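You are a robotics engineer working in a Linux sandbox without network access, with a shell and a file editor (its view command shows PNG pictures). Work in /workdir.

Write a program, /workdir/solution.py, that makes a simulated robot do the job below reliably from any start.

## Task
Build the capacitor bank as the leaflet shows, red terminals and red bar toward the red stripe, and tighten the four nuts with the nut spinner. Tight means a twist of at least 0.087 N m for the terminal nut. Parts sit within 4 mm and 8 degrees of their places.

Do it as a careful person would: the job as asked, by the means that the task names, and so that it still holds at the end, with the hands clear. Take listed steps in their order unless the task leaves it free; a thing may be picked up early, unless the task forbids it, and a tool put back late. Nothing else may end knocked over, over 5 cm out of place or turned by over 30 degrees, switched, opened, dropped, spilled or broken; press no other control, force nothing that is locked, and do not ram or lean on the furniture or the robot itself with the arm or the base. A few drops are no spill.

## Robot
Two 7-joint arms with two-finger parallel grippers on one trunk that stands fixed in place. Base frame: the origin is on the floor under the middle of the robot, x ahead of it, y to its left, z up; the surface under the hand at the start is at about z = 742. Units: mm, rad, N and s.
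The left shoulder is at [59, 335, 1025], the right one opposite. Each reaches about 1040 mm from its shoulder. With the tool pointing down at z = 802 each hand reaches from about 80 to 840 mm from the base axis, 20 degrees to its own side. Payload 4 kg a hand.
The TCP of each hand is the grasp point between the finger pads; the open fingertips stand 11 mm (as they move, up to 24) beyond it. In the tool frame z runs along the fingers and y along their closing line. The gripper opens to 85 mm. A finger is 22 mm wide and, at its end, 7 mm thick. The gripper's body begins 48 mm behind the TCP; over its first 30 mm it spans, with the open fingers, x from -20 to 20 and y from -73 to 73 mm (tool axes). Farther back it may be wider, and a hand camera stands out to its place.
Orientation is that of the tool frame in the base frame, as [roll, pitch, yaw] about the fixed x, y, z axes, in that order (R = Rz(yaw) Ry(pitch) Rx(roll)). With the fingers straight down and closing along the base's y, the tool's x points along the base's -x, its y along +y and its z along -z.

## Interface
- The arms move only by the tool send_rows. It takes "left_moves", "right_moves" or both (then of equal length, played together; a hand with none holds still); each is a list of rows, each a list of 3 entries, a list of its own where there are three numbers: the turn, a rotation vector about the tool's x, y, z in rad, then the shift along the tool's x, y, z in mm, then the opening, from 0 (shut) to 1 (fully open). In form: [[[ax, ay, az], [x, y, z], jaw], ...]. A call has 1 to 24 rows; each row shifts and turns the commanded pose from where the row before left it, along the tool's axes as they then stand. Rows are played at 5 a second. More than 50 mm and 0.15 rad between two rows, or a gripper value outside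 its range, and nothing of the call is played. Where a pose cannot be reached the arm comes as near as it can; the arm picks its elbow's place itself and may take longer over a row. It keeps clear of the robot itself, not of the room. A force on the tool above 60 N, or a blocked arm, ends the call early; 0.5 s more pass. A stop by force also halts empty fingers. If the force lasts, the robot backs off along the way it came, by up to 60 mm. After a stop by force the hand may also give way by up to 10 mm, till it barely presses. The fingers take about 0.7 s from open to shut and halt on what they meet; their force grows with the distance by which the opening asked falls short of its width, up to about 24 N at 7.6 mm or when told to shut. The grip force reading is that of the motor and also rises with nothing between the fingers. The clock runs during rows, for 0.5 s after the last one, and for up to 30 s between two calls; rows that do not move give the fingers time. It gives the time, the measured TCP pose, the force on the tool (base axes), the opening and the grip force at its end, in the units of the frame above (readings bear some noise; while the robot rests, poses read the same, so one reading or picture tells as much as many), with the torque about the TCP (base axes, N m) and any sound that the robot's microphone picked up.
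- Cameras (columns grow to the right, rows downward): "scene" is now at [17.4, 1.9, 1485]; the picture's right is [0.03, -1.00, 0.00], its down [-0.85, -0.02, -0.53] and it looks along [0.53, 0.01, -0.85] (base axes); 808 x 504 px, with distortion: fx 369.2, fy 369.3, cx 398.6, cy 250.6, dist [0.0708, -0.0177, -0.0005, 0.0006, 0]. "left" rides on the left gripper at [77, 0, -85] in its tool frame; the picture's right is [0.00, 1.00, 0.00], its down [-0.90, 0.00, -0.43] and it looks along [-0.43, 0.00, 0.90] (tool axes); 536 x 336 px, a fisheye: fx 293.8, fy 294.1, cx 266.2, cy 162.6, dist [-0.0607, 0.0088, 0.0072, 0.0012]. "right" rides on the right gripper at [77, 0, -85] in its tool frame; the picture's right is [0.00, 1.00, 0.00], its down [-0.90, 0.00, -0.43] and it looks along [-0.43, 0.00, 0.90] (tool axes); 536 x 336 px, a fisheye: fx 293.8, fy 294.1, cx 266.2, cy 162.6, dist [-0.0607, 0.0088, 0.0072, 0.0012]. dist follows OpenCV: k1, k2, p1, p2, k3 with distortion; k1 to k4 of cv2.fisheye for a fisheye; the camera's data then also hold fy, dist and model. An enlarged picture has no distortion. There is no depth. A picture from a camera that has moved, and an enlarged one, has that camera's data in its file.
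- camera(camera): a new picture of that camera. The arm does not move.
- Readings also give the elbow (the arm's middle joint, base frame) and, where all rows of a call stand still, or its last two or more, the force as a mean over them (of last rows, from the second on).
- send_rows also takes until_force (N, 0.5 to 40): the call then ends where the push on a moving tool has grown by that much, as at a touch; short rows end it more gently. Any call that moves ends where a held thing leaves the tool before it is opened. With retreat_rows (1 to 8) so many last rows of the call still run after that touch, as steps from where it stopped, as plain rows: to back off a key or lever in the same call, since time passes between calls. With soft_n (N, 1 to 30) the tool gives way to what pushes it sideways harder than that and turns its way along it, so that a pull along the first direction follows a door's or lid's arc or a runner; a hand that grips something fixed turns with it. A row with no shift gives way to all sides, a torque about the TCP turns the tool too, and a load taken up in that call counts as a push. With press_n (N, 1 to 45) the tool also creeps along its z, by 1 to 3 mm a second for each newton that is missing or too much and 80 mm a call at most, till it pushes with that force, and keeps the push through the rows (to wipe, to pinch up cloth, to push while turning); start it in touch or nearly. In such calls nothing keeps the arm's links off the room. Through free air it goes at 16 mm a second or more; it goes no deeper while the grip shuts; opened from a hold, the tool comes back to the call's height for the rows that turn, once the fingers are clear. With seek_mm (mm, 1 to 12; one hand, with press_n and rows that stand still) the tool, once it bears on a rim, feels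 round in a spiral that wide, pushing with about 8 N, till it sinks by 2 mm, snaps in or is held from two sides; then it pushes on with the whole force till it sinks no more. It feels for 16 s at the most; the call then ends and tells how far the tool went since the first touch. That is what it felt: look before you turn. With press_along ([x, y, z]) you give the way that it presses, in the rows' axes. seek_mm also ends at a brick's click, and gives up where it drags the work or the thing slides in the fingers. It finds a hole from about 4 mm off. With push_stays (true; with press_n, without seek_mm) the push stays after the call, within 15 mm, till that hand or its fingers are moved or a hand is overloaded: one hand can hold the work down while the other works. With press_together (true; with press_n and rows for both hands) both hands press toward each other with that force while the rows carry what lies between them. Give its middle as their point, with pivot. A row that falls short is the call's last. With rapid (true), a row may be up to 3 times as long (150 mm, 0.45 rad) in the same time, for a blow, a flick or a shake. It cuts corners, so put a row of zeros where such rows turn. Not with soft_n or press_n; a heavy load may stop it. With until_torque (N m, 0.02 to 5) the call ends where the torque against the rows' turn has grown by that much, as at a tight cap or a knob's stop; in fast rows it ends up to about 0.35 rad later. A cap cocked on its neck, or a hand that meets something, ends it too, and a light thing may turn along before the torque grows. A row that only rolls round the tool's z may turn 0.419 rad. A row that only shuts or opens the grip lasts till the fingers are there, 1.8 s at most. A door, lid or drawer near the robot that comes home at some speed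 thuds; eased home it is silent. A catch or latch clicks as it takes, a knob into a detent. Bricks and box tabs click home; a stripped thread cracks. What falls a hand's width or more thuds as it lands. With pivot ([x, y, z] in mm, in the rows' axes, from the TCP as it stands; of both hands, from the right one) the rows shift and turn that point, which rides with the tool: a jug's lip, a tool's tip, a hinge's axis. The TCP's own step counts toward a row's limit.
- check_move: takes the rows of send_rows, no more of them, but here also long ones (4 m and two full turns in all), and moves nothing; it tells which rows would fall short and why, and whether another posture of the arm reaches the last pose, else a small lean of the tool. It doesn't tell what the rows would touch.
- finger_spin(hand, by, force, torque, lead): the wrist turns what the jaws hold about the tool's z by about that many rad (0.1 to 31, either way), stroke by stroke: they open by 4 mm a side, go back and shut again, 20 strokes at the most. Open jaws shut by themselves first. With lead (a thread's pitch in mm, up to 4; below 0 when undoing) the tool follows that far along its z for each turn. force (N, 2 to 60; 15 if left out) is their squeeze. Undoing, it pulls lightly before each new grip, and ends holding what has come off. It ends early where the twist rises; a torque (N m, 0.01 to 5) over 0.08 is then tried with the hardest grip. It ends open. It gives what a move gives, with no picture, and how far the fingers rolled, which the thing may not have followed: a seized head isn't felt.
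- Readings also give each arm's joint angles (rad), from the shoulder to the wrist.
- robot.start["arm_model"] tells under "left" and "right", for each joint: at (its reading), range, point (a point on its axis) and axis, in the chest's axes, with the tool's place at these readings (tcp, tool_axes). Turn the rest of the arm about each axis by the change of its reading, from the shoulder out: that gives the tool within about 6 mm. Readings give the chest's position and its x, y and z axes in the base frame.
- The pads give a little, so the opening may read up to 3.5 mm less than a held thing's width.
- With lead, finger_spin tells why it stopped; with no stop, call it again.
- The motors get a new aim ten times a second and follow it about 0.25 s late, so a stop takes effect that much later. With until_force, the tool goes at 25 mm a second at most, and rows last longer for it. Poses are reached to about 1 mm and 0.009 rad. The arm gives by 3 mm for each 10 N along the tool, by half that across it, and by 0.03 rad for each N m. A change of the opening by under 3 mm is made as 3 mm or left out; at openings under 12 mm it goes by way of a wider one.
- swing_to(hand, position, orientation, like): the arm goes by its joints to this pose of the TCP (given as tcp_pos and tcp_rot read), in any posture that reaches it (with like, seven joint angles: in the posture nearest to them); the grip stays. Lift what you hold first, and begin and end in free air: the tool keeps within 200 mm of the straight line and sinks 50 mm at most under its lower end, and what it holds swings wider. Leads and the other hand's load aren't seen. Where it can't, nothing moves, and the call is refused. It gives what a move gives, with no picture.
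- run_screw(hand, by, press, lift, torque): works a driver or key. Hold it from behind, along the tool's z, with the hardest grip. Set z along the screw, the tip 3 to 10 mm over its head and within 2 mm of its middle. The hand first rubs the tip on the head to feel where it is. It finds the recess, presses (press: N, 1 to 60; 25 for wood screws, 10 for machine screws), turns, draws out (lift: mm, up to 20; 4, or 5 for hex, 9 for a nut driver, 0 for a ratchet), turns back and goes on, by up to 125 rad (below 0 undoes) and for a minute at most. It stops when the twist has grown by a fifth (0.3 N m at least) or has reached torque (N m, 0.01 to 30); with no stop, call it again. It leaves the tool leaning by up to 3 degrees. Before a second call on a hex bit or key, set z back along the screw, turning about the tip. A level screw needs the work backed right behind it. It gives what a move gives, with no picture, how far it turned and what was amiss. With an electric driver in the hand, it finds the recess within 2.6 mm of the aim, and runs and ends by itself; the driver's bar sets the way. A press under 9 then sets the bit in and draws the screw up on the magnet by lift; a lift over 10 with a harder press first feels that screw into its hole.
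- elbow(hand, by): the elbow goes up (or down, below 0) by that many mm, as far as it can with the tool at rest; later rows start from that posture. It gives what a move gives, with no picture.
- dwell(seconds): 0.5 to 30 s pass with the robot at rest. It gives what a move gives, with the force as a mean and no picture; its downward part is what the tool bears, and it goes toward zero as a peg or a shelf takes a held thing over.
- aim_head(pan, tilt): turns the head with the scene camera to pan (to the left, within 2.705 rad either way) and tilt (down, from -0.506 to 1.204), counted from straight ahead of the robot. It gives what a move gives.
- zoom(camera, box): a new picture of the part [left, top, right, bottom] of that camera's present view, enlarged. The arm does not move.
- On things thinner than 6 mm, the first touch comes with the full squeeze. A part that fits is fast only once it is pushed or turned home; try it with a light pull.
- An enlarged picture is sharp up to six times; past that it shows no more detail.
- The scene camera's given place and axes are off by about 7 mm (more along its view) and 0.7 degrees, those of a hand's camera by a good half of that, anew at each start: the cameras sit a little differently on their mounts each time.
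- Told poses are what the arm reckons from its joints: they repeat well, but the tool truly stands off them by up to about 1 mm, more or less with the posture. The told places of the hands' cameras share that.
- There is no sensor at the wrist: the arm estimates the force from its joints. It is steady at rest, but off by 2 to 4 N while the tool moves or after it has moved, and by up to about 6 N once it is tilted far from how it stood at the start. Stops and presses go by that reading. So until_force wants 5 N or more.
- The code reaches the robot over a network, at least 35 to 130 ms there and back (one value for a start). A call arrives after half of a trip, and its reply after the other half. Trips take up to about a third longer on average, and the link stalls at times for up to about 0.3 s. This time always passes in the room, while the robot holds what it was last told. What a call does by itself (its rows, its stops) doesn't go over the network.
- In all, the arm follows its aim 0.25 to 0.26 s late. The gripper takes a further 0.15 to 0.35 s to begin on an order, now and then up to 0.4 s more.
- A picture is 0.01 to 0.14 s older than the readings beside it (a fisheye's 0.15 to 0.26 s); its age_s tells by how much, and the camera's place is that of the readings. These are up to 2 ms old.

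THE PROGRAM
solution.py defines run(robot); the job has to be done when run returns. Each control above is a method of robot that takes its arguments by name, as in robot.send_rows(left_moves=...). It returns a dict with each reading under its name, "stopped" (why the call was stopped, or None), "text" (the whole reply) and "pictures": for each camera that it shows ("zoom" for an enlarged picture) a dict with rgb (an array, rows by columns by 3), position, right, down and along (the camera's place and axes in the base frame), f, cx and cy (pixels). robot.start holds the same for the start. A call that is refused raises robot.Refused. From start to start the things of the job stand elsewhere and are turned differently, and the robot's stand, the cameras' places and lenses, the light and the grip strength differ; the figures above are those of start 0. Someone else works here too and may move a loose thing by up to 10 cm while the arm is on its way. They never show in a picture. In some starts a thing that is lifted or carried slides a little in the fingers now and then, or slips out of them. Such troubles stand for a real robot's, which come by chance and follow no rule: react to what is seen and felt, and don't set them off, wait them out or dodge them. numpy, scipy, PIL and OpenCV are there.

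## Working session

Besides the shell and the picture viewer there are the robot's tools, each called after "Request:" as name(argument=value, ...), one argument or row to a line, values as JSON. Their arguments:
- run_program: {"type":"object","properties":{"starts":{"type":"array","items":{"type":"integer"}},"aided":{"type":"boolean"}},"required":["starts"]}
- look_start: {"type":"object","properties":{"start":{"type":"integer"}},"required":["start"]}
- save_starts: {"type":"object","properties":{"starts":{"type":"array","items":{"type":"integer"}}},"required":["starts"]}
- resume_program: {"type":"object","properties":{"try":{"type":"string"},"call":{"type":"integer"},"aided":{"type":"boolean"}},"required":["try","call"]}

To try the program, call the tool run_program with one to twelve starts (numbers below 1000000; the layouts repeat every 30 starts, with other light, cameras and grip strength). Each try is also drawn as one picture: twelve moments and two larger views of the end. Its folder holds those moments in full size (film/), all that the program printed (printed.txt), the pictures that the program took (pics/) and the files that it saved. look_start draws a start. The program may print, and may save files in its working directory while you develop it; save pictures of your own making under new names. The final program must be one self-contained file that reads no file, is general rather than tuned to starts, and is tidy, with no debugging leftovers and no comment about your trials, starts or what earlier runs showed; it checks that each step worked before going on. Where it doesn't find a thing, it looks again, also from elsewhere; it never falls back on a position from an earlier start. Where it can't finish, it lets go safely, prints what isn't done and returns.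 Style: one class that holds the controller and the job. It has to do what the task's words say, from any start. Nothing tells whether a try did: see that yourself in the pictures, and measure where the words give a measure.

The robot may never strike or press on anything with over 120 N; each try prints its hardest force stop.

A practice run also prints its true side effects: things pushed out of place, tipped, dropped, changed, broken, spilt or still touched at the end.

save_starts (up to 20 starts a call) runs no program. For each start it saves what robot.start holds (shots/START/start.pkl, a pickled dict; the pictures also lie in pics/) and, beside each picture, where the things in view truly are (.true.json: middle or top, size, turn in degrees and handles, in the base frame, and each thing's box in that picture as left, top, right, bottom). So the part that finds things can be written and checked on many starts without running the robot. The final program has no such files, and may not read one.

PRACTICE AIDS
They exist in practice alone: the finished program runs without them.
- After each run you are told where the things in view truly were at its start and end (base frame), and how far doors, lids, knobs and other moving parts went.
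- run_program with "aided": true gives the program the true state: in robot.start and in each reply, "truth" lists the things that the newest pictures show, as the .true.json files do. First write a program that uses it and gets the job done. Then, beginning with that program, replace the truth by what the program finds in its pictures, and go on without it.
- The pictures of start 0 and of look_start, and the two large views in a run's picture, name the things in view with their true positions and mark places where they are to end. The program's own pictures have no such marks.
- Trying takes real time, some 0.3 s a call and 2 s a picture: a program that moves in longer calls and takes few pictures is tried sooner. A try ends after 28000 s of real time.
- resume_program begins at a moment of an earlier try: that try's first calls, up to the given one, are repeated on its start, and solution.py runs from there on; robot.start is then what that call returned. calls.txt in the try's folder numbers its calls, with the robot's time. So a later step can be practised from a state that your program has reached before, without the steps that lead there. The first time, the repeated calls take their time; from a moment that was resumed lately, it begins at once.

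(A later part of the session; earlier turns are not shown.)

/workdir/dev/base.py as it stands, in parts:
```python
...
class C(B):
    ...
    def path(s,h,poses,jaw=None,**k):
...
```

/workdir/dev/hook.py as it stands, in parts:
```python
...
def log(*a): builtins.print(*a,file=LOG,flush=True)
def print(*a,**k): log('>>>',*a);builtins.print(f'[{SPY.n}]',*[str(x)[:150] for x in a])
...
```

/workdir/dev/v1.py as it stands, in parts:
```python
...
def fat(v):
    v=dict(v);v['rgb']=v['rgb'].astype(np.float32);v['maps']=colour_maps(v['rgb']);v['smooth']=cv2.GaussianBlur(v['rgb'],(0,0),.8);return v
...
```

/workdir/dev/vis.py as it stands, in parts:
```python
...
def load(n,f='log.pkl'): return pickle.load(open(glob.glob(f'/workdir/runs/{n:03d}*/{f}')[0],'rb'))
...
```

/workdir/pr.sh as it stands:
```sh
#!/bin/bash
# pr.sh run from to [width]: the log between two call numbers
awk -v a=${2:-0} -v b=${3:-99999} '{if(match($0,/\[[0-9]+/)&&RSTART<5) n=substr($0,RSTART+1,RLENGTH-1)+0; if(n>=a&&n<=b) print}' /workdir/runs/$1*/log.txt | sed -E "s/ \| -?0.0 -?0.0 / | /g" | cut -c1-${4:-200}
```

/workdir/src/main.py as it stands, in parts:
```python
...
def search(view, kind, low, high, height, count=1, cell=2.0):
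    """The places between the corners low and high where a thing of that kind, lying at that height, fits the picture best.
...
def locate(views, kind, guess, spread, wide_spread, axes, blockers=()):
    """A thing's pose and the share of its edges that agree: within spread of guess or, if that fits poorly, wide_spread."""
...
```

View /tmp/r.png

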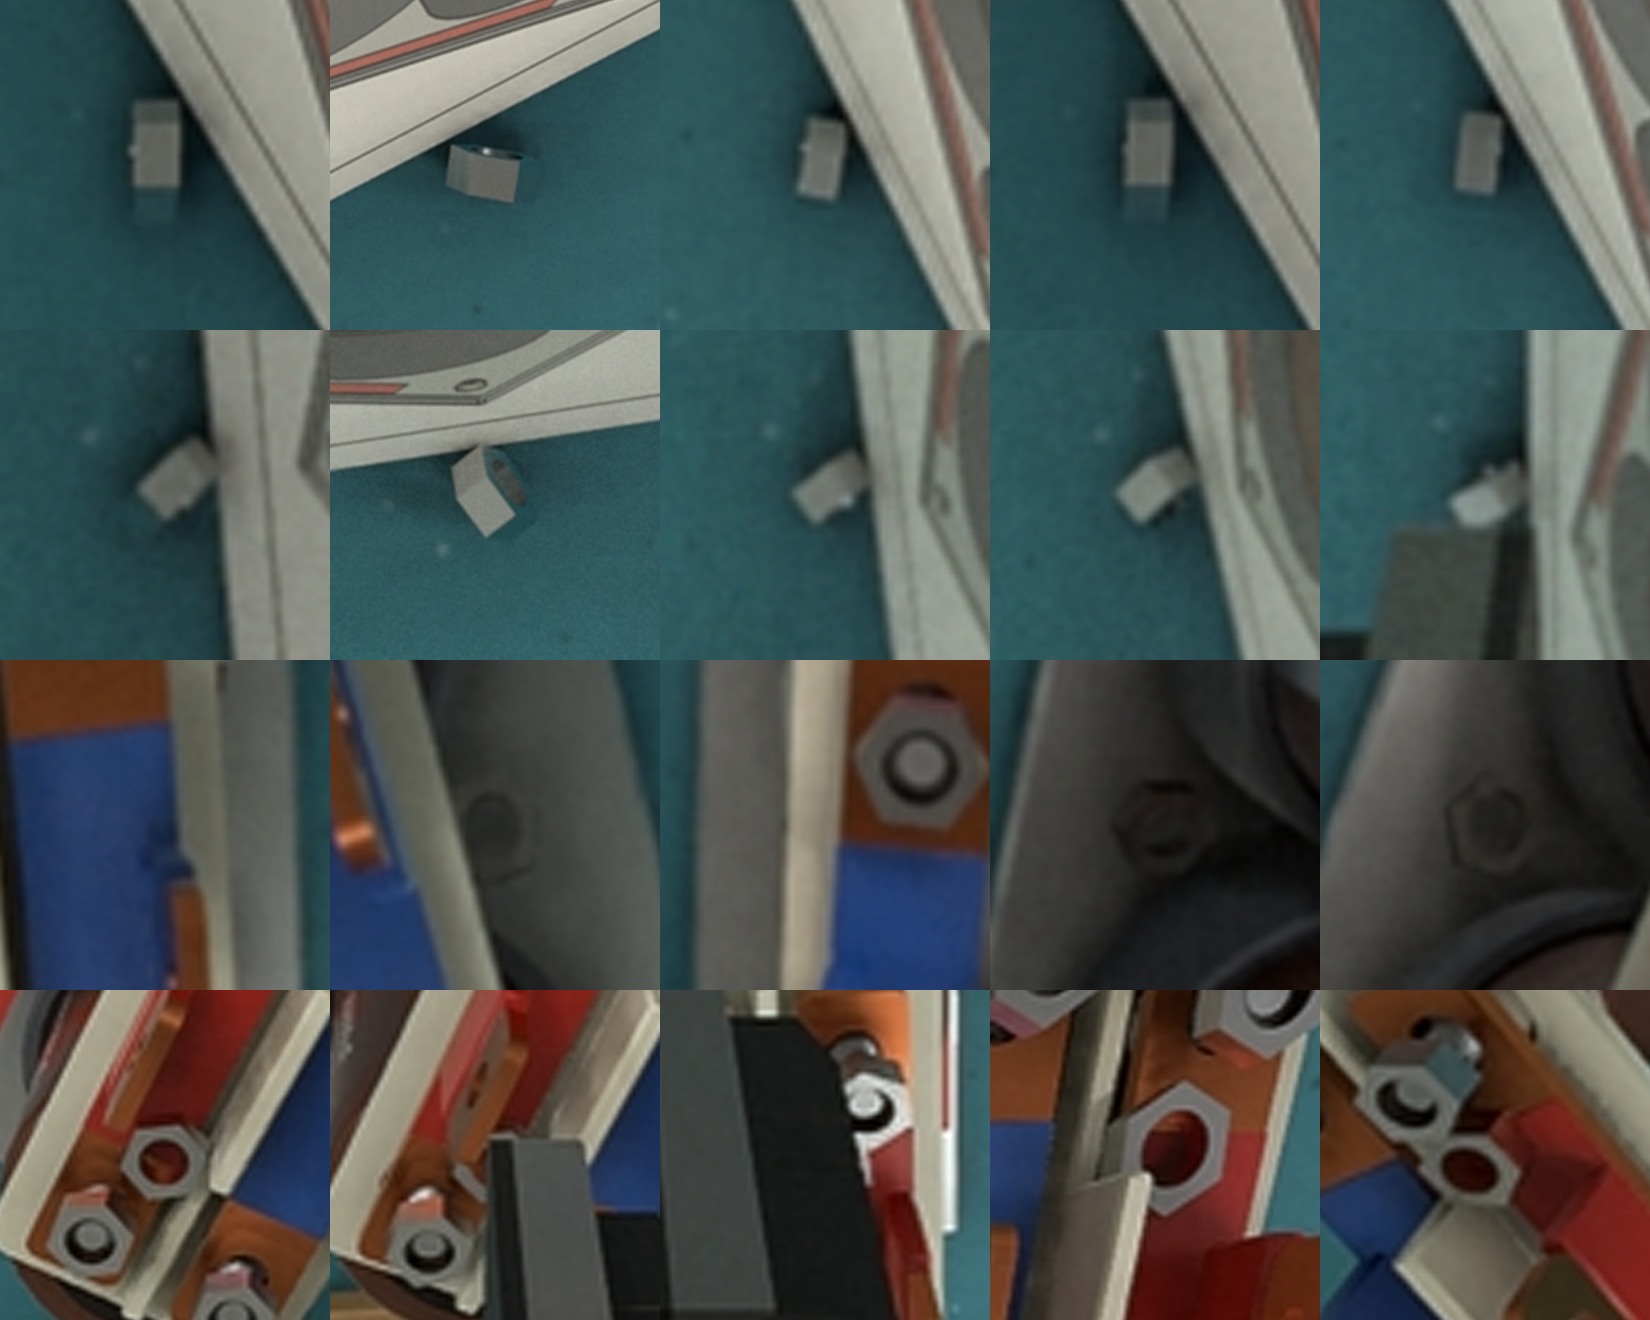

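```bash
cd /workdir && ./pr.sh 026_start181 975 1060 330 | grep -v "^        truth" | grep -v "fit spinner"; sed -n 1005,1020p runs/026_start181/calls.txt | cut -c1-250
```

```text
[978 t1653 r3759] stroke nut 4 842/144 L(-0.3 0.1 9.0) T(0.5 -0.9 8.1)-0.01 U8.1<-159>-0.11 up19.0<841/-162>F0 R1(52/85/178) idle -0.04 841/-162 plate(407,73,756|-101,0) due-1189 True 
[989 t1680 r3825] stroke nut 4 841/-162 L(-0.4 -0.5 8.1) T(0.5 -0.9 6.9)-0.04 U7.3<-105>0.08 up18.4<840/-107>F2 R0(56/106/201) idle -0.04 840/-107 plate(407,73,756|-101,0) due-884 True 
[1000 t1705 r3885] stroke nut 4 840/-107 L(0.4 0.8 7.4) T(-0.2 -0.4 6.4)0.07 U6.4<-51>-0.02 up17.6<839/-51>F0 R1(69/85/173) idle -0.04 839/-51 plate(407,73,756|-101,0) due-579 True 
[1011 t1733 r3957] stroke nut 4 839/-51 L(-0.3 0.9 6.3) T(0.1 -0.7 5.7)-0.04 U5.8<5>-0.19 up17.2<838/5>F2 R0(72/137/223) idle -0.04 838/5 plate(407,73,756|-101,0) due-275 True 
   [1015] swing_to {} => ['stops so far: 1, the hardest at 63 N', 'stopped (left hand): the force on the tool passed its limit at 63 N (the readings are from after the stop)'] tighten/feel_length/feel_length/travel/swing
>>> Trouble: the left arm was stopped (stopped (left hand): the force on the tool passed its limit at 63 N (the readings are from after the stop); the commanded pose is now the measured one)
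[1017 t1750 r3991] clear_hands -> None
   [1021] candidates plate at [405.  74.]: 0.97(406,76,741|-100) 0.66(414,116,741|-100) 0.64(396,30,741|-104) plate(407,73,756|-101,0)
   [1021] fit plate q=0.98 (407.3 73.3 741.1 | -101.2) d=(0.3 2.4 0.0 | -0.4) T:plate(407,73,756|-101,0)
[1021 t1755 r4003] sight left plate [405.07  73.96 741.1 ] -> True
[1021 t1755 r4003] take_spinner -> left
[1027 t1763 r4020] check_hold left -> (-0.5 -0.3 46.8 | -51.5 -89.7 -38.5) [  0.02  -0.71 181.1 ]
[1029 t1767 r4028] approach left (392.4 75.7 1024.7 | 180.0 0.0 122.5) 6 3 -> 15.00 F [-2.3, -0.5, 1.0] w 28.8
   [1030] feel_length [ -0.81  -0.32 181.1 ] -> [  0.02  -0.71 181.  ]
   [1034] fit nut q=0.87 (423.9 101.5 834.9 | -146.8) d=(0.4 -1.2 0.0 | -16.1) T:nut(424,102,838|-95,0)
[1034 t1772 r4040] sees left (425.7 101.4 1015.9 | 180.0 0.0 127.8) [nut 4] -> True
[1038 t1775 r4046] check_hold left -> (-0.7 0.1 46.7 | -31.1 -89.4 -58.9) [ -0.02  -1.01 180.99]
[1053 t1802 r4144] stroke nut 4 838/5 L(-0.0 -0.1 5.1) T(0.7 -0.4 0.3)0.22 U0.2<50>-0.08 up12.6<837/50>F0 R0(83/128/210) idle -0.04 837/50 plate(407,73,756|-101,0) due+29 True 
1005 1725.2 s send_rows
1006 1726.3 s dwell
1007 1726.3 s zoom
1008 1731.1 s send_rows
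1009 1732.2 s dwell
1010 1732.2 s zoom
1011 1733.0 s send_rows
1012 1738.3 s send_rows
1013 1739.2 s send_rows
1014 1740.3 s send_rows
1015 1743.0 s swing_to
1016 1745.5 s send_rows
1017 1749.7 s swing_to
1018 1753.0 s send_rows
1019 1754.2 s swing_to
1020 1755.2 s dwell
```

```bash
cd /workdir && for r in 181 184 188 189 192 212 215; do echo == $r; grep "stroke\|feel_length" runs/026_start$r/log.txt | awk '/feel_length/{print "   F",$0; next} {print}' | sed -E 's/ idle [-0-9.]+//; s/plate\([^)]*\)//; s/\[[0-9]+ t[0-9]+ r[0-9]+\] stroke//' | grep "TIGHT\|False\|None\|R[3-9](\|R1[0-9]" | cut -c1-260; done
```

```text
== 181
 nut 1 838/-176 L(-0.9 -0.2 5.2) T(0.3 0.1 0.4)@3.10!0.10 0.17:63 0.24:62 0.21:59 0.26:57 0.33:55 0.24:54 0.15:51 U0.2<52>-0.04 up11.5<837/52>F-0 R1(67/98/176) 837/52  due+88 True TIGHT
 nut 2 841/-141 L(-0.7 -0.7 5.2) T(0.2 -1.5 4.3)-0.02 U4.3<-86>-0.03 up15.1<840/-88>F-1 R0(54/102/172) 840/-88  due-885 False 
 nut 2 837/103 L(-0.1 -0.3 4.9) T(0.2 0.4 0.1)@0.56!0.06 0.18:77 0.10:77 0.06:76 0.17:74 0.09:72 0.25:70 0.09:68 0.18:66 0.21:64 0.12:61 0.27:59 0.07:57 0.20:55 0.34:53 0.17:51 0.22:49 0.29:47 U-0.0<47>-0.06 up10.9<837/47>F0 R2(87/96/178) 837/47  due+89 True T
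 nut 3 838/11 L(-1.0 -0.1 5.6) T(-1.5 -1.3 5.0)0.04 U5.0<98>0.02 up17.4<837/98>F0 R1(71/95/183) 837/98  due+28 False 
 nut 3 837/98 L(-0.1 0.3 4.4) T(-0.4 0.5 0.0)@1.09!0.05 -0.02:43 -0.04:43 0.13:43 0.21:42 T(-0.4 0.5 0.1)@1.29!0.04 0.02:35 0.18:35 0.26:33 0.28:32 0.33:30 0.34:27 0.21:25 U0.3<25>-0.01 up12.2<837/26>F2 R0(75/113/190) 837/26  due+108 True TIGHT
 nut 4 837/50 L(-0.0 0.2 5.0) T(-0.1 -0.3 0.2)@1.39!0.02 -0.07:39 0.02:39 0.13:38 0.21:35 T(0.1 -0.0 0.4)@1.59!-0.13 -0.05:27 0.13:27 0.62:26 0.42:25 0.22:23 0.33:21 0.32:18 U0.1<19>0.03 up12.1<837/18>F2 R2(95/111/213) 837/18  due+126 True TIGHT
== 184
 nut 1 837/146 L(-0.2 -0.0 5.0) T(0.3 -0.2 0.3)@2.74!0.00 0.05:118 0.17:117 0.14:116 0.13:114 0.15:112 0.20:111 0.21:108 0.19:106 0.17:104 0.13:102 0.18:100 0.12:98 0.14:97 0.24:94 0.29:92 0.24:90 0.25:89 0.34:87 U0.2<87>0.07 up11.5<837/87>F1 R0(116/138/212) 8
 nut 2 838/87 L(1.2 -0.4 6.3) T(-0.1 -2.2 4.9)0.05 U5.0<167>0.11 up16.1<837/167>F1 R0(87/131/209) 837/167  due+28 False 
 nut 2 837/167 L(-0.2 0.3 5.1) T(-1.0 -0.2 0.7)@1.42!0.06 0.15:127 0.18:125 0.26:123 0.26:121 0.20:119 0.20:116 0.20:114 0.14:112 0.09:111 0.13:108 0.02:106 T(-1.4 -0.4 0.6)@1.98!-0.02 0.09:97 0.13:95 0.11:94 0.19:92 0.24:91 0.36:88 0.29:86 0.28:84 U0.4<84>-0.
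 nut 3 837/142 L(0.3 -0.9 4.0) T(-0.9 -0.4 0.8)@0.37!-0.05 0.03:127 0.14:127 0.22:125 0.20:123 0.16:121 0.11:119 0.13:117 0.18:115 0.16:113 0.10:110 0.20:108 0.19:106 0.26:104 0.29:101 0.33:99 0.26:97 U0.8<97>-0.21 up12.6<837/98>F1 R0(138/183/272) 837/98  due+
 nut 4 837/146 L(-0.9 0.0 5.1) T(-0.3 -0.8 0.9)@1.11!0.07 0.15:92 0.38:90 0.36:88 0.31:85 0.31:83 0.28:81 0.43:79 U0.8<80>-0.16 up10.7<837/81>F1 R0(124/165/232) 837/81  due+98 True TIGHT
== 188
 nut 1 838/-108 L(0.4 -1.3 5.9) T(-1.6 -2.0 5.0)-0.02 U5.2<-18>-0.04 up16.5<837/-18>F-1 R0(70/109/185) 837/-18  due+29 False 
 nut 1 837/-18 L(0.7 -0.4 4.6) T(-0.1 -0.8 3.1)@3.90!-0.02 0.13:-71 0.19:-74 0.15:-75 0.21:-77 0.26:-79 0.30:-82 0.28:-83 0.30:-85 U-0.1<-85>-0.04 up11.9<837/-85>F-0 R2(99/92/164) 837/-85  due+262 False TIGHT
 nut 2 - L(0.7 -0.7 10.9) T(0.6 -2.1 10.4)0.14 U10.4<>0.08 up21.4<839/-165>F0 R1(75/103/196) 839/-165  due-276 False 
 nut 2 - L(-0.0 0.0 9.2) T(-0.4 -0.7 6.6)-0.03 U6.7<>-0.03 up19.2<839/19>F1 R1(78/107/200) 839/19  due+28 False 
 nut 2 838/93 L(-0.9 0.0 5.3) T(1.2 -0.9 -0.3)@5.05!0.00 0.30:-66 0.27:-68 0.20:-70 0.24:-72 0.30:-74 0.26:-76 0.27:-78 U-0.2<-78>0.03 up10.7<->F-0 R0(130/178/247) 837/-78  due+629 True TIGHT
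 nut 3 - L(-0.2 0.9 10.9) T(-0.7 -0.8 9.8)0.07 U9.8<>0.00 up20.7<->F2 R1(69/96/163) 840/139  due-885 False 
 nut 3 838/-93 L(0.3 0.7 6.0) T(0.5 -1.0 4.6)-0.03 U4.4<-20>0.10 up15.4<->F1 R0(70/113/180) 837/-24  due+28 False 
 nut 3 - L(0.1 -0.4 0.3) T(0.5 -0.3 0.3)@0.71!-0.02 0.13: 0.17: 0.26: 0.21: 0.13: 0.15: 0.17: 0.22: 0.25: 0.31: 0.25: 0.28: U0.2<>-0.05 up10.8<->F0 R0(123/156/197) 837/-83  due+87 True TIGHT
 nut 4 837/-38 L(-0.6 -1.2 4.9) T(-0.6 1.1 0.4)@1.52!0.06 0.27:-55 0.31:-57 0.32:-60 0.23:-62 0.22:-64 0.17:-66 0.23:-69 U0.3<-68>0.02 up12.1<->F0 R2(121/119/170) 837/-67  due+101 True TIGHT
== 189
 nut 1 838/-80 L(-0.1 1.2 5.2) T(0.6 -1.4 -0.7)@5.02!-0.13 0.23:63 0.12:62 0.44:60 0.35:58 0.43:56 0.24:54 0.26:52 U-0.6<52>-0.16 up8.6<837/52>F-1 R0(149/215/315) 837/52  due+322 True TIGHT
 nut 2 837/88 L(-0.4 1.2 5.0) T(-0.1 -0.1 0.1)@2.88!0.01 0.28:54 0.21:51 0.23:49 0.33:47 0.36:45 0.11:43 0.19:41 U0.1<41>0.03 up9.7<837/41>F-0 R1(55/80/172) 837/41  due+201 True TIGHT
 nut 3 837/88 L(-0.5 -0.5 5.1) T(-0.3 1.0 0.2)@1.90!0.01 0.12:48 0.22:47 0.25:44 0.09:42 0.20:40 0.08:38 0.18:35 0.33:33 0.13:31 0.11:30 0.24:27 0.29:25 0.31:23 U0.2<23>-0.17 up9.2<837/23>F-0 R1(54/80/152) 837/23  due+156 True TIGHT
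 nut 4 837/102 L(1.1 -0.9 5.1) T(0.4 0.1 0.3)@2.80!-0.06 -0.04:68 -0.08:68 0.20:68 0.21:65 T(0.7 -0.6 0.2)@3.16!-0.10 0.04:46 0.04:46 0.08:46 0.22:44 T(0.5 -0.9 0.2)@3.59!0.04 0.32:27 0.28:25 0.40:23 0.60:21 0.53:18 0.47:16 0.29:14 U-0.1<14>0.01 up9.8<837/14>F
== 192
 nut 1 838/179 L(0.0 0.2 5.4) T(-0.2 0.1 4.9)@0.62!0.02 0.04:137 0.17:135 0.04:133 -0.12:132 T(0.3 0.5 0.2)@4.07!0.02 0.29:-15 0.24:-16 0.23:-18 0.33:-20 0.33:-23 0.30:-25 0.18:-27 U0.2<-27>-0.02 up9.7<837/-26>F-0 R1(95/112/213) 837/-26  due+111 True TIGHT
 nut 2 837/20 L(-0.2 -0.0 3.7) T(-0.8 0.0 0.3)@0.80!0.15 0.16:-14 0.33:-16 0.28:-18 0.30:-19 0.25:-22 0.30:-24 0.32:-26 U-0.1<-25>0.02 up9.3<837/-25>F-1 R1(64/95/198) 837/-25  due+81 True TIGHT
 nut 3 838/-41 L(-0.0 0.6 0.1) T(-0.6 0.6 0.1)@2.99!-0.01 -0.00:155 0.09:155 0.27:153 0.30:151 0.41:149 0.41:147 0.37:145 U0.1<145>-0.06 up9.3<837/145>F-1 R2(90/98/187) 837/145  due+96 True TIGHT
 nut 4 838/79 L(-0.5 -0.7 5.6) T(-0.4 -1.6 4.9)0.19 U4.9<161>0.02 up14.5<837/161>F-0 R0(91/161/243) 837/161  due+30 False 
 nut 4 837/161 L(-0.8 0.3 4.4) T(-0.1 -0.2 -0.2)@2.01!0.07 0.08:101 0.10:101 0.43:101 0.45:99 0.27:96 0.29:94 0.34:92 U-0.1<92>-0.00 up8.9<837/91>F-1 R1(81/110/187) 837/91  due+151 True TIGHT
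== 212
 nut 1 838/-167 L(0.0 -1.2 5.9) T(-1.4 -2.3 4.6)0.08 U4.6<-82>0.01 up15.7<837/-82>F0 R1(87/119/193) 837/-82  due+28 False 
 nut 1 837/-82 L(0.1 0.3 4.6) T(-1.6 -0.6 0.2)@1.34!0.06 0.16:-124 0.14:-126 0.13:-127 0.21:-129 0.22:-131 0.16:-133 0.00:-135 0.07:-138 0.08:-140 T(-1.0 -0.7 0.1)@2.08!-0.18 -0.09:-167 0.01:-167 0.11:-168 0.15:-171 T(-0.7 -1.3 0.1)@2.33!-0.01 0.03:179 0.08:17
 nut 2 837/-116 L(0.7 -0.3 4.9) T(2.0 -0.3 0.4)@2.56!0.04 0.23:-130 0.19:-132 0.23:-134 0.21:-136 0.33:-138 0.33:-139 0.33:-142 U0.3<-142>-0.06 up12.0<837/-141>F1 R1(82/102/213) 837/-141  due+181 True TIGHT
 nut 3 837/-114 L(-0.4 0.5 4.4) T(0.5 -0.5 0.1)@0.38!-0.04 0.03:-128 0.04:-128 0.20:-130 0.19:-132 0.18:-134 0.28:-136 0.35:-139 0.36:-141 U-0.1<-141>-0.06 up10.1<837/-140>F-1 R2(151/157/237) 837/-140  due+68 True TIGHT
 nut 4 838/-179 L(-0.8 0.1 5.4) T(-0.2 0.3 0.2)@3.85!-0.03 0.03:-34 0.06:-36 0.01:-39 0.03:-41 T(0.1 0.1 0.2)@5.19!0.03 0.17:-109 0.24:-111 0.26:-114 0.31:-116 0.23:-118 0.31:-119 0.29:-121 U0.2<-121>-0.02 up10.9<837/-121>F-0 R0(100/149/232) 837/-121  due+27 T
== 215
 nut 1 837/27 L(0.4 0.3 5.0) T(-1.1 -1.1 4.9)-0.12 U4.9<25>0.08 up14.2<837/25>F-0 R1(82/140/276) 837/25  due+333 False 
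 nut 1 837/25 L(-0.1 0.1 4.9) T(1.2 -0.0 0.3)@1.91!-0.01 0.14:-11 0.27:-13 0.31:-15 0.30:-17 0.32:-19 0.32:-21 0.34:-23 U0.2<-23>-0.18 up9.7<837/-23>F-0 R0(63/120/220) 837/-23  due+449 True TIGHT
 nut 2 837/23 L(0.3 0.9 4.8) T(-0.6 0.0 -0.0)@1.60!0.15 0.21:3 0.21:1 0.11:0 0.08:-2 0.22:-5 0.17:-7 0.22:-9 0.22:-11 0.21:-13 0.15:-15 0.21:-18 0.15:-20 0.31:-21 0.26:-24 0.43:-26 U0.2<-26>-0.05 up9.5<837/-26>F0 R1(86/126/213) 837/-26  due+144 True TIGHT
 nut 3 837/23 L(0.6 0.6 5.0) T(0.7 -0.1 -0.1)@1.72!-0.07 -0.04:-8 0.10:-8 0.14:-10 0.13:-12 T(0.5 -0.3 -0.1)@2.10!0.06 0.25:-27 0.34:-28 0.39:-31 0.27:-33 0.24:-35 0.27:-38 0.30:-40 U-0.0<-40>-0.01 up8.2<837/-39>F-1 R0(92/124/181) 837/-39  due+279 True TIGHT
 nut 4 837/-150 L(0.4 -0.0 5.0) T(0.7 1.0 0.1)@0.61!-0.20 0.01:-174 0.20:-176 0.13:-178 0.11:-180 0.33:177 0.35:175 0.25:173 0.13:170 0.19:168 0.16:166 0.08:164 0.16:161 0.19:160 0.22:158 0.22:155 0.29:153 0.30:151 0.18:149 U0.2<149>-0.10 up10.3<837/148>F-1 R4
```

```bash
cd /workdir && cat > dev/v2.py <<'EOF'
import sys,pickle,glob;sys.path[:0]=['/workdir/src','/workdir/dev']
from v1 import *
from multiprocessing import Pool
def one(f):
    views,kind,guess,spread,wide,axes,blockers,r=pickle.load(open(f,'rb'))
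    if wide[3]: return None
    views=[fat(v) for v in views];o=[]
    for t in(.06,.12):
        w=np.array(wide,float);w[3:5]=t
        P,q=locate(views,kind,guess,spread,w,axes,blockers);o.append('%.2f tilt %2.0f (%.1f %.1f %.1f)'%(q,np.degrees(np.arccos(P[2,2])),*P[:3,3]))
    return f[14:], '%.2f'%r[1],o
if __name__=='__main__':
    fs=sorted(glob.glob('/workdir/runs/026_start1[89]*/f*_nut.pkl'));print(len(fs))
    R=[x for x in Pool(12).map(one,fs) if x]
    for x in sorted(R,key=lambda x:-float(x[2][1][:4]))[:25]: print(*x)
EOF
OMP_NUM_THREADS=1 python3 dev/v2.py; nproc; ./pr.sh 026_start215 330 365 200 | grep "examine\|candidates nut"
```

```text
89
026_start183/f0448_nut.pkl 0.73 ['1.00 tilt 15 (485.2 -76.3 758.0)', '1.00 tilt 16 (485.2 -76.4 758.0)']
026_start183/f0465_nut.pkl 0.67 ['1.00 tilt 11 (484.2 -75.6 757.1)', '1.00 tilt 15 (484.4 -75.9 757.1)']
026_start183/f0598_nut.pkl 0.70 ['1.00 tilt 12 (484.5 -75.9 757.1)', '1.00 tilt 16 (484.7 -76.1 757.1)']
026_start183/f0615_nut.pkl 0.67 ['1.00 tilt 11 (484.3 -75.8 757.1)', '1.00 tilt 15 (484.5 -76.1 757.1)']
026_start183/f0691_nut.pkl 0.70 ['1.00 tilt 11 (484.2 -75.9 757.1)', '1.00 tilt 15 (484.3 -76.2 757.1)']
026_start183/f0766_nut.pkl 0.70 ['1.00 tilt 16 (484.4 -76.6 757.1)', '1.00 tilt 16 (484.4 -76.7 757.1)']
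026_start183/f0783_nut.pkl 0.67 ['1.00 tilt 11 (484.2 -75.6 757.1)', '1.00 tilt 15 (484.4 -75.9 757.1)']
026_start183/f0893_nut.pkl 0.67 ['1.00 tilt 11 (484.1 -75.9 757.1)', '1.00 tilt 16 (484.4 -76.2 757.1)']
026_start194/f0653_nut.pkl 0.53 ['0.53 tilt  2 (569.6 -65.7 758.0)', '0.70 tilt 28 (569.4 -65.1 758.0)']
026_start187/f0671_nut.pkl 0.53 ['0.60 tilt  2 (598.3 4.2 758.0)', '0.67 tilt 23 (598.6 5.2 758.0)']
026_start193/f0353_nut.pkl 0.57 ['0.50 tilt  2 (547.6 123.7 758.0)', '0.67 tilt 24 (547.7 123.0 758.0)']
026_start193/f0755_nut.pkl 0.33 ['0.33 tilt  0 (555.0 86.2 758.0)', '0.67 tilt 28 (555.0 89.0 758.0)']
026_start194/f0476_nut.pkl 0.53 ['0.57 tilt  3 (569.8 -65.7 758.0)', '0.67 tilt 25 (570.3 -65.4 758.0)']
026_start194/f0651_nut.pkl 0.37 ['0.37 tilt nan (582.9 -29.5 758.0)', '0.67 tilt 26 (585.4 -27.3 758.0)']
026_start183/f0895_nut.pkl 0.30 ['0.37 tilt  0 (451.7 46.2 757.1)', '0.63 tilt 26 (454.6 46.2 757.1)']
026_start187/f0539_nut.pkl 0.40 ['0.50 tilt  2 (633.6 -69.4 758.0)', '0.63 tilt 19 (633.9 -69.2 758.0)']
026_start187/f0543_nut.pkl 0.53 ['0.50 tilt 11 (597.7 5.1 758.0)', '0.63 tilt 23 (598.7 5.0 758.0)']
026_start187/f0575_nut.pkl 0.57 ['0.53 tilt  1 (598.4 3.9 758.0)', '0.63 tilt 25 (599.0 4.3 758.0)']
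026_start187/f0577_nut.pkl 0.47 ['0.43 tilt  2 (615.2 -32.3 758.0)', '0.63 tilt 26 (617.0 -33.5 758.0)']
026_start193/f0440_nut.pkl 0.40 ['0.50 tilt 19 (556.3 82.8 758.0)', '0.63 tilt 25 (554.3 82.5 758.0)']
026_start193/f0565_nut.pkl 0.40 ['0.47 tilt  1 (563.5 48.1 758.0)', '0.63 tilt 20 (563.5 48.4 758.0)']
026_start193/f0621_nut.pkl 0.47 ['0.47 tilt  2 (563.7 48.1 758.0)', '0.63 tilt 21 (563.5 48.2 758.0)']
026_start193/f0669_nut.pkl 0.47 ['0.43 tilt  1 (563.8 47.8 758.0)', '0.63 tilt 21 (563.6 48.2 758.0)']
026_start193/f0709_nut.pkl 0.43 ['0.53 tilt 12 (564.4 47.4 758.0)', '0.63 tilt 20 (563.3 48.2 758.0)']
026_start194/f0356_nut.pkl 0.53 ['0.60 tilt 15 (580.9 -31.6 758.0)', '0.63 tilt 18 (580.9 -31.7 758.0)']
2/workdir/dev/v2.py:10: RuntimeWarning: invalid value encountered in arccos
  P,q=locate(views,kind,guess,spread,w,axes,blockers);o.append('%.2f tilt %2.0f (%.1f %.1f %.1f)'%(q,np.degrees(np.arccos(P[2,2])),*P[:3,3]))
/workdir/dev/v2.py:10: RuntimeWarning: invalid value encountered in arccos
  P,q=locate(views,kind,guess,spread,w,axes,blockers);o.append('%.2f tilt %2.0f (%.1f %.1f %.1f)'%(q,np.degrees(np.arccos(P[2,2])),*P[:3,3]))
/workdir/dev/v2.py:10: RuntimeWarning: invalid value encountered in arccos
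  P,q=locate(views,kind,guess,spread,w,axes,blockers);o.append('%.2f tilt %2.0f (%.1f %.1f %.1f)'%(q,np.degrees(np.arccos(P[2,2])),*P[:3,3]))
/workdir/dev/v2.py:10: RuntimeWarning: invalid value encountered in arccos
  P,q=locate(views,kind,guess,spread,w,axes,blockers);o.append('%.2f tilt %2.0f (%.1f %.1f %.1f)'%(q,np.degrees(np.arccos(P[2,2])),*P[:3,3]))
/workdir/dev/v2.py:10: RuntimeWarning: invalid value encountered in arccos
  P,q=locate(views,kind,guess,spread,w,axes,blockers);o.append('%.2f tilt %2.0f (%.1f %.1f %.1f)'%(q,np.degrees(np.arccos(P[2,2])),*P[:3,3]))
```

```bash
cd /workdir && python3 - <<'EOF'
import re,glob,numpy as np
T=[];Q=[]
for f in glob.glob('runs/02[46]*/log.txt'):
    L=open(f).read().split('\n')
    for a,b in zip(L,L[1:]):
        m=re.search(r'fit nut q=(\S+) \(\S+ \S+ \S+ \| (\S+) (\S+) (\S+)\).*T:nut\((.*)\|(.*),(.*)\)',a)
        if m and 'check_hold' in b:
            t=int(m[7]);T.append((round(np.hypot(float(m[2]),float(m[3])),1),min(t,180-t),float(m[1]),f[5:17],a[3:9]))
print(len(T),sorted(T)[-8:]);print(sorted(T,key=lambda x:x[1])[-8:]);print(sorted(T,key=lambda x:x[2])[:8])
EOF
./pr.sh 026_start215 330 375 220 | grep -v "plate\|holder"; ./pr.sh 026_start210 400 425 200
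```

```text
194 [(np.float64(0.9), 2, 1.0, '024_start187', '[428] '), (np.float64(1.0), 0, 1.0, '024_start180', '[287] '), (np.float64(1.0), 1, 1.0, '024_start187', '[332] '), (np.float64(1.0), 1, 1.0, '026_start188', '[268] '), (np.float64(1.1), 0, 1.0, '026_start187', '[480] '), (np.float64(1.6), 1, 0.91, '026_start183', '[411] '), (np.float64(1.6), 1, 1.0, '026_start183', '[380] '), (np.float64(2.2), 0, 0.96, '026_start183', '[420] ')]
[(np.float64(0.2), 1, 1.0, '026_start181', '[277] '), (np.float64(0.3), 1, 1.0, '026_start181', '[370] '), (np.float64(0.2), 2, 0.83, '024_start185', '[305] '), (np.float64(0.8), 2, 1.0, '026_start193', '[414] '), (np.float64(0.9), 2, 1.0, '024_start187', '[428] '), (np.float64(0.2), 3, 0.76, '026_start193', '[328] '), (np.float64(0.2), 3, 1.0, '024_start189', '[362] '), (np.float64(0.4), 4, 0.89, '024_start189', '[371] ')]
[(np.float64(0.2), 3, 0.76, '026_start193', '[328] '), (np.float64(0.5), 0, 0.78, '026_start183', '[287] '), (np.float64(0.5), 0, 0.78, '026_start183', '[296] '), (np.float64(0.9), 0, 0.78, '026_start183', '[341] '), (np.float64(0.4), 1, 0.78, '024_start187', '[279] '), (np.float64(0.4), 1, 0.81, '026_start212', '[366] '), (np.float64(0.3), 0, 0.83, '026_start210', '[361] '), (np.float64(0.2), 2, 0.83, '024_start185', '[305] ')]
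   [333] fit nut q=1.00 (418.4 -113.2 867.3 | 0.1 -0.1 -45.9) d=(-0.6 -0.0 -0.6 | 0.1 0.1 0.0) T:nut(419,-114,869|-46,1)
[333 t605 r1165] check_hold left -> (-1.5 -0.1 25.7 | -179.8 -0.1 150.2)
   [334] send_rows {} => ['heard: thud', 'stopped in row 1 (left hand): the held thing left the tool'] start_nut/settle/move
[335 t608 r1169] grip left 20.00 -> 20.00 F [1.1, -0.1, -0.2] w 20.0
>>> Trouble: the nut 2 has slipped out of the left hand
[338 t617 r1182] clear_hands -> None
   [346] fit nut q=0.53 (418.9 -114.2 840.3 | -100.6) d=(1.8 1.9 0.0 | -25.0) T:nut(382,-59,842|-45,0)
   [350] fit nut q=0.00 (416.6 -113.0 840.3 | -75.6) d=(0.0 0.0 0.0 | 0.0) T:nut(382,-59,842|-45,0)
   [354] fit nut q=0.53 (416.7 -114.7 840.3 | -51.4) d=(1.7 -0.3 0.0 | 24.2) T:nut(382,-59,842|-45,0)
   [358] fit nut q=0.70 (420.3 -109.8 840.3 | -51.3) d=(-2.2 4.4 0.0 | 24.3) T:nut(382,-59,842|-45,0)
   [362] fit nut q=0.50 (419.5 -116.4 840.3 | -47.9) d=(4.0 2.0 0.0 | 27.7) T:nut(382,-59,842|-45,0)
   [366] fit nut q=0.47 (422.1 -110.1 840.3 | -63.4) d=(-1.5 6.0 0.0 | 12.2) T:nut(382,-59,842|-45,0)
[366 t656 r1238] sees left (379.0 -66.2 952.0 | -179.9 0.1 -51.5) [nut 2] -> False
[366 t656 r1238] confirm left nut 2 (416.6 -113.0 840.3 | -75.6) -> False
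   [370] candidates nut at [ 419. -113.]: nut(382,-59,842|-45,0) nut(679,-44,744|34,0) nut(633,-5,760|-94,0) nut(630,-46,760|-94,0)
   [370] candidates fallen nut at [ 419. -113.]: 0.97(350,-11,741|0) nut(382,-59,842|-45,0) nut(679,-44,744|34,0) nut(633,-5,760|-94,0) nut(630,-46,760|-94,0)
   [374] candidates nut at [351. -11.]: nut(382,-59,842|-45,0) nut(679,-44,744|34,0) nut(633,-5,760|-94,0) nut(630,-46,760|-94,0)
   [374] candidates fallen nut at [351. -11.]: nut(382,-59,842|-45,0) nut(679,-44,744|34,0) nut(633,-5,760|-94,0) nut(630,-46,760|-94,0)
[374 t664 r1250] examine left nut 2 [350.54 -11.49 741.27] -> False
[374 t664 r1250] sight left nut 2 [ 418.54 -113.49  741.27] -> False
   [401] fit nut q=1.00 (579.5 89.8 780.4 | -0.5 0.2 90.0) d=(-0.5 0.3 0.2 | -0.2 -0.1 0.0) T:nut(580,91,782|-90,1)
[401 t600 r1154] check_hold left -> (-1.1 0.0 24.9 | 179.8 0.1 150.0)
[401 t600 r1154] pick nut 3 <left (-1.5 0.8 25.1 | 180.0 0.0 150.0) -> (479.5 17.5 867.7 | -180.0 0.0 -117.1)> -> None
   [405] fit stud q=0.95 (480.2 19.2 842.6 | -27.1) d=(-0.1 0.2 0.0 | 0.0) 
[405 t610 r1175] sees left (479.5 17.5 867.7 | 180.0 0.0 -27.1) [stud] -> True
   [410] fit nut q=1.00 (480.0 19.3 867.9 | 0.1 0.2 -177.1) d=(0.6 -0.1 -0.2 | 0.1 0.2 0.1) T:nut(479,20,868|3,0)
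[410 t615 r1187] check_hold left -> (-1.6 0.3 25.1 | 179.9 -0.1 149.9)
   [411] send_rows {} => ['stopped in row 1 (left hand): the held thing left the tool'] start_nut/settle/move
[412 t617 r1192] grip left 20.00 -> 20.00 F [0.4, 1.5, -1.9] w 20.0
>>> Trouble: the nut 3 has slipped out of the left hand
[415 t627 r1205] clear_hands -> None
   [419] candidates plate at [458.  43.]: 0.76(448,32,741|-40) 0.60(402,34,741|52) 0.60(478,0,741|-116) plate(458,44,756|-27,0)
   [419] fit plate q=0.97 (457.9 43.1 741.6 | -27.0) d=(0.1 -0.3 0.0 | 0.1) T:plate(458,44,756|-27,0)
[419 t632 r1213] sight left plate [457.93  43.4  741.59] -> True
   [423] fit nut q=0.50 (482.6 20.0 840.6 | -3.9) d=(1.5 2.2 0.0 | 23.1) T:nut(468,23,840|-75,90)
```

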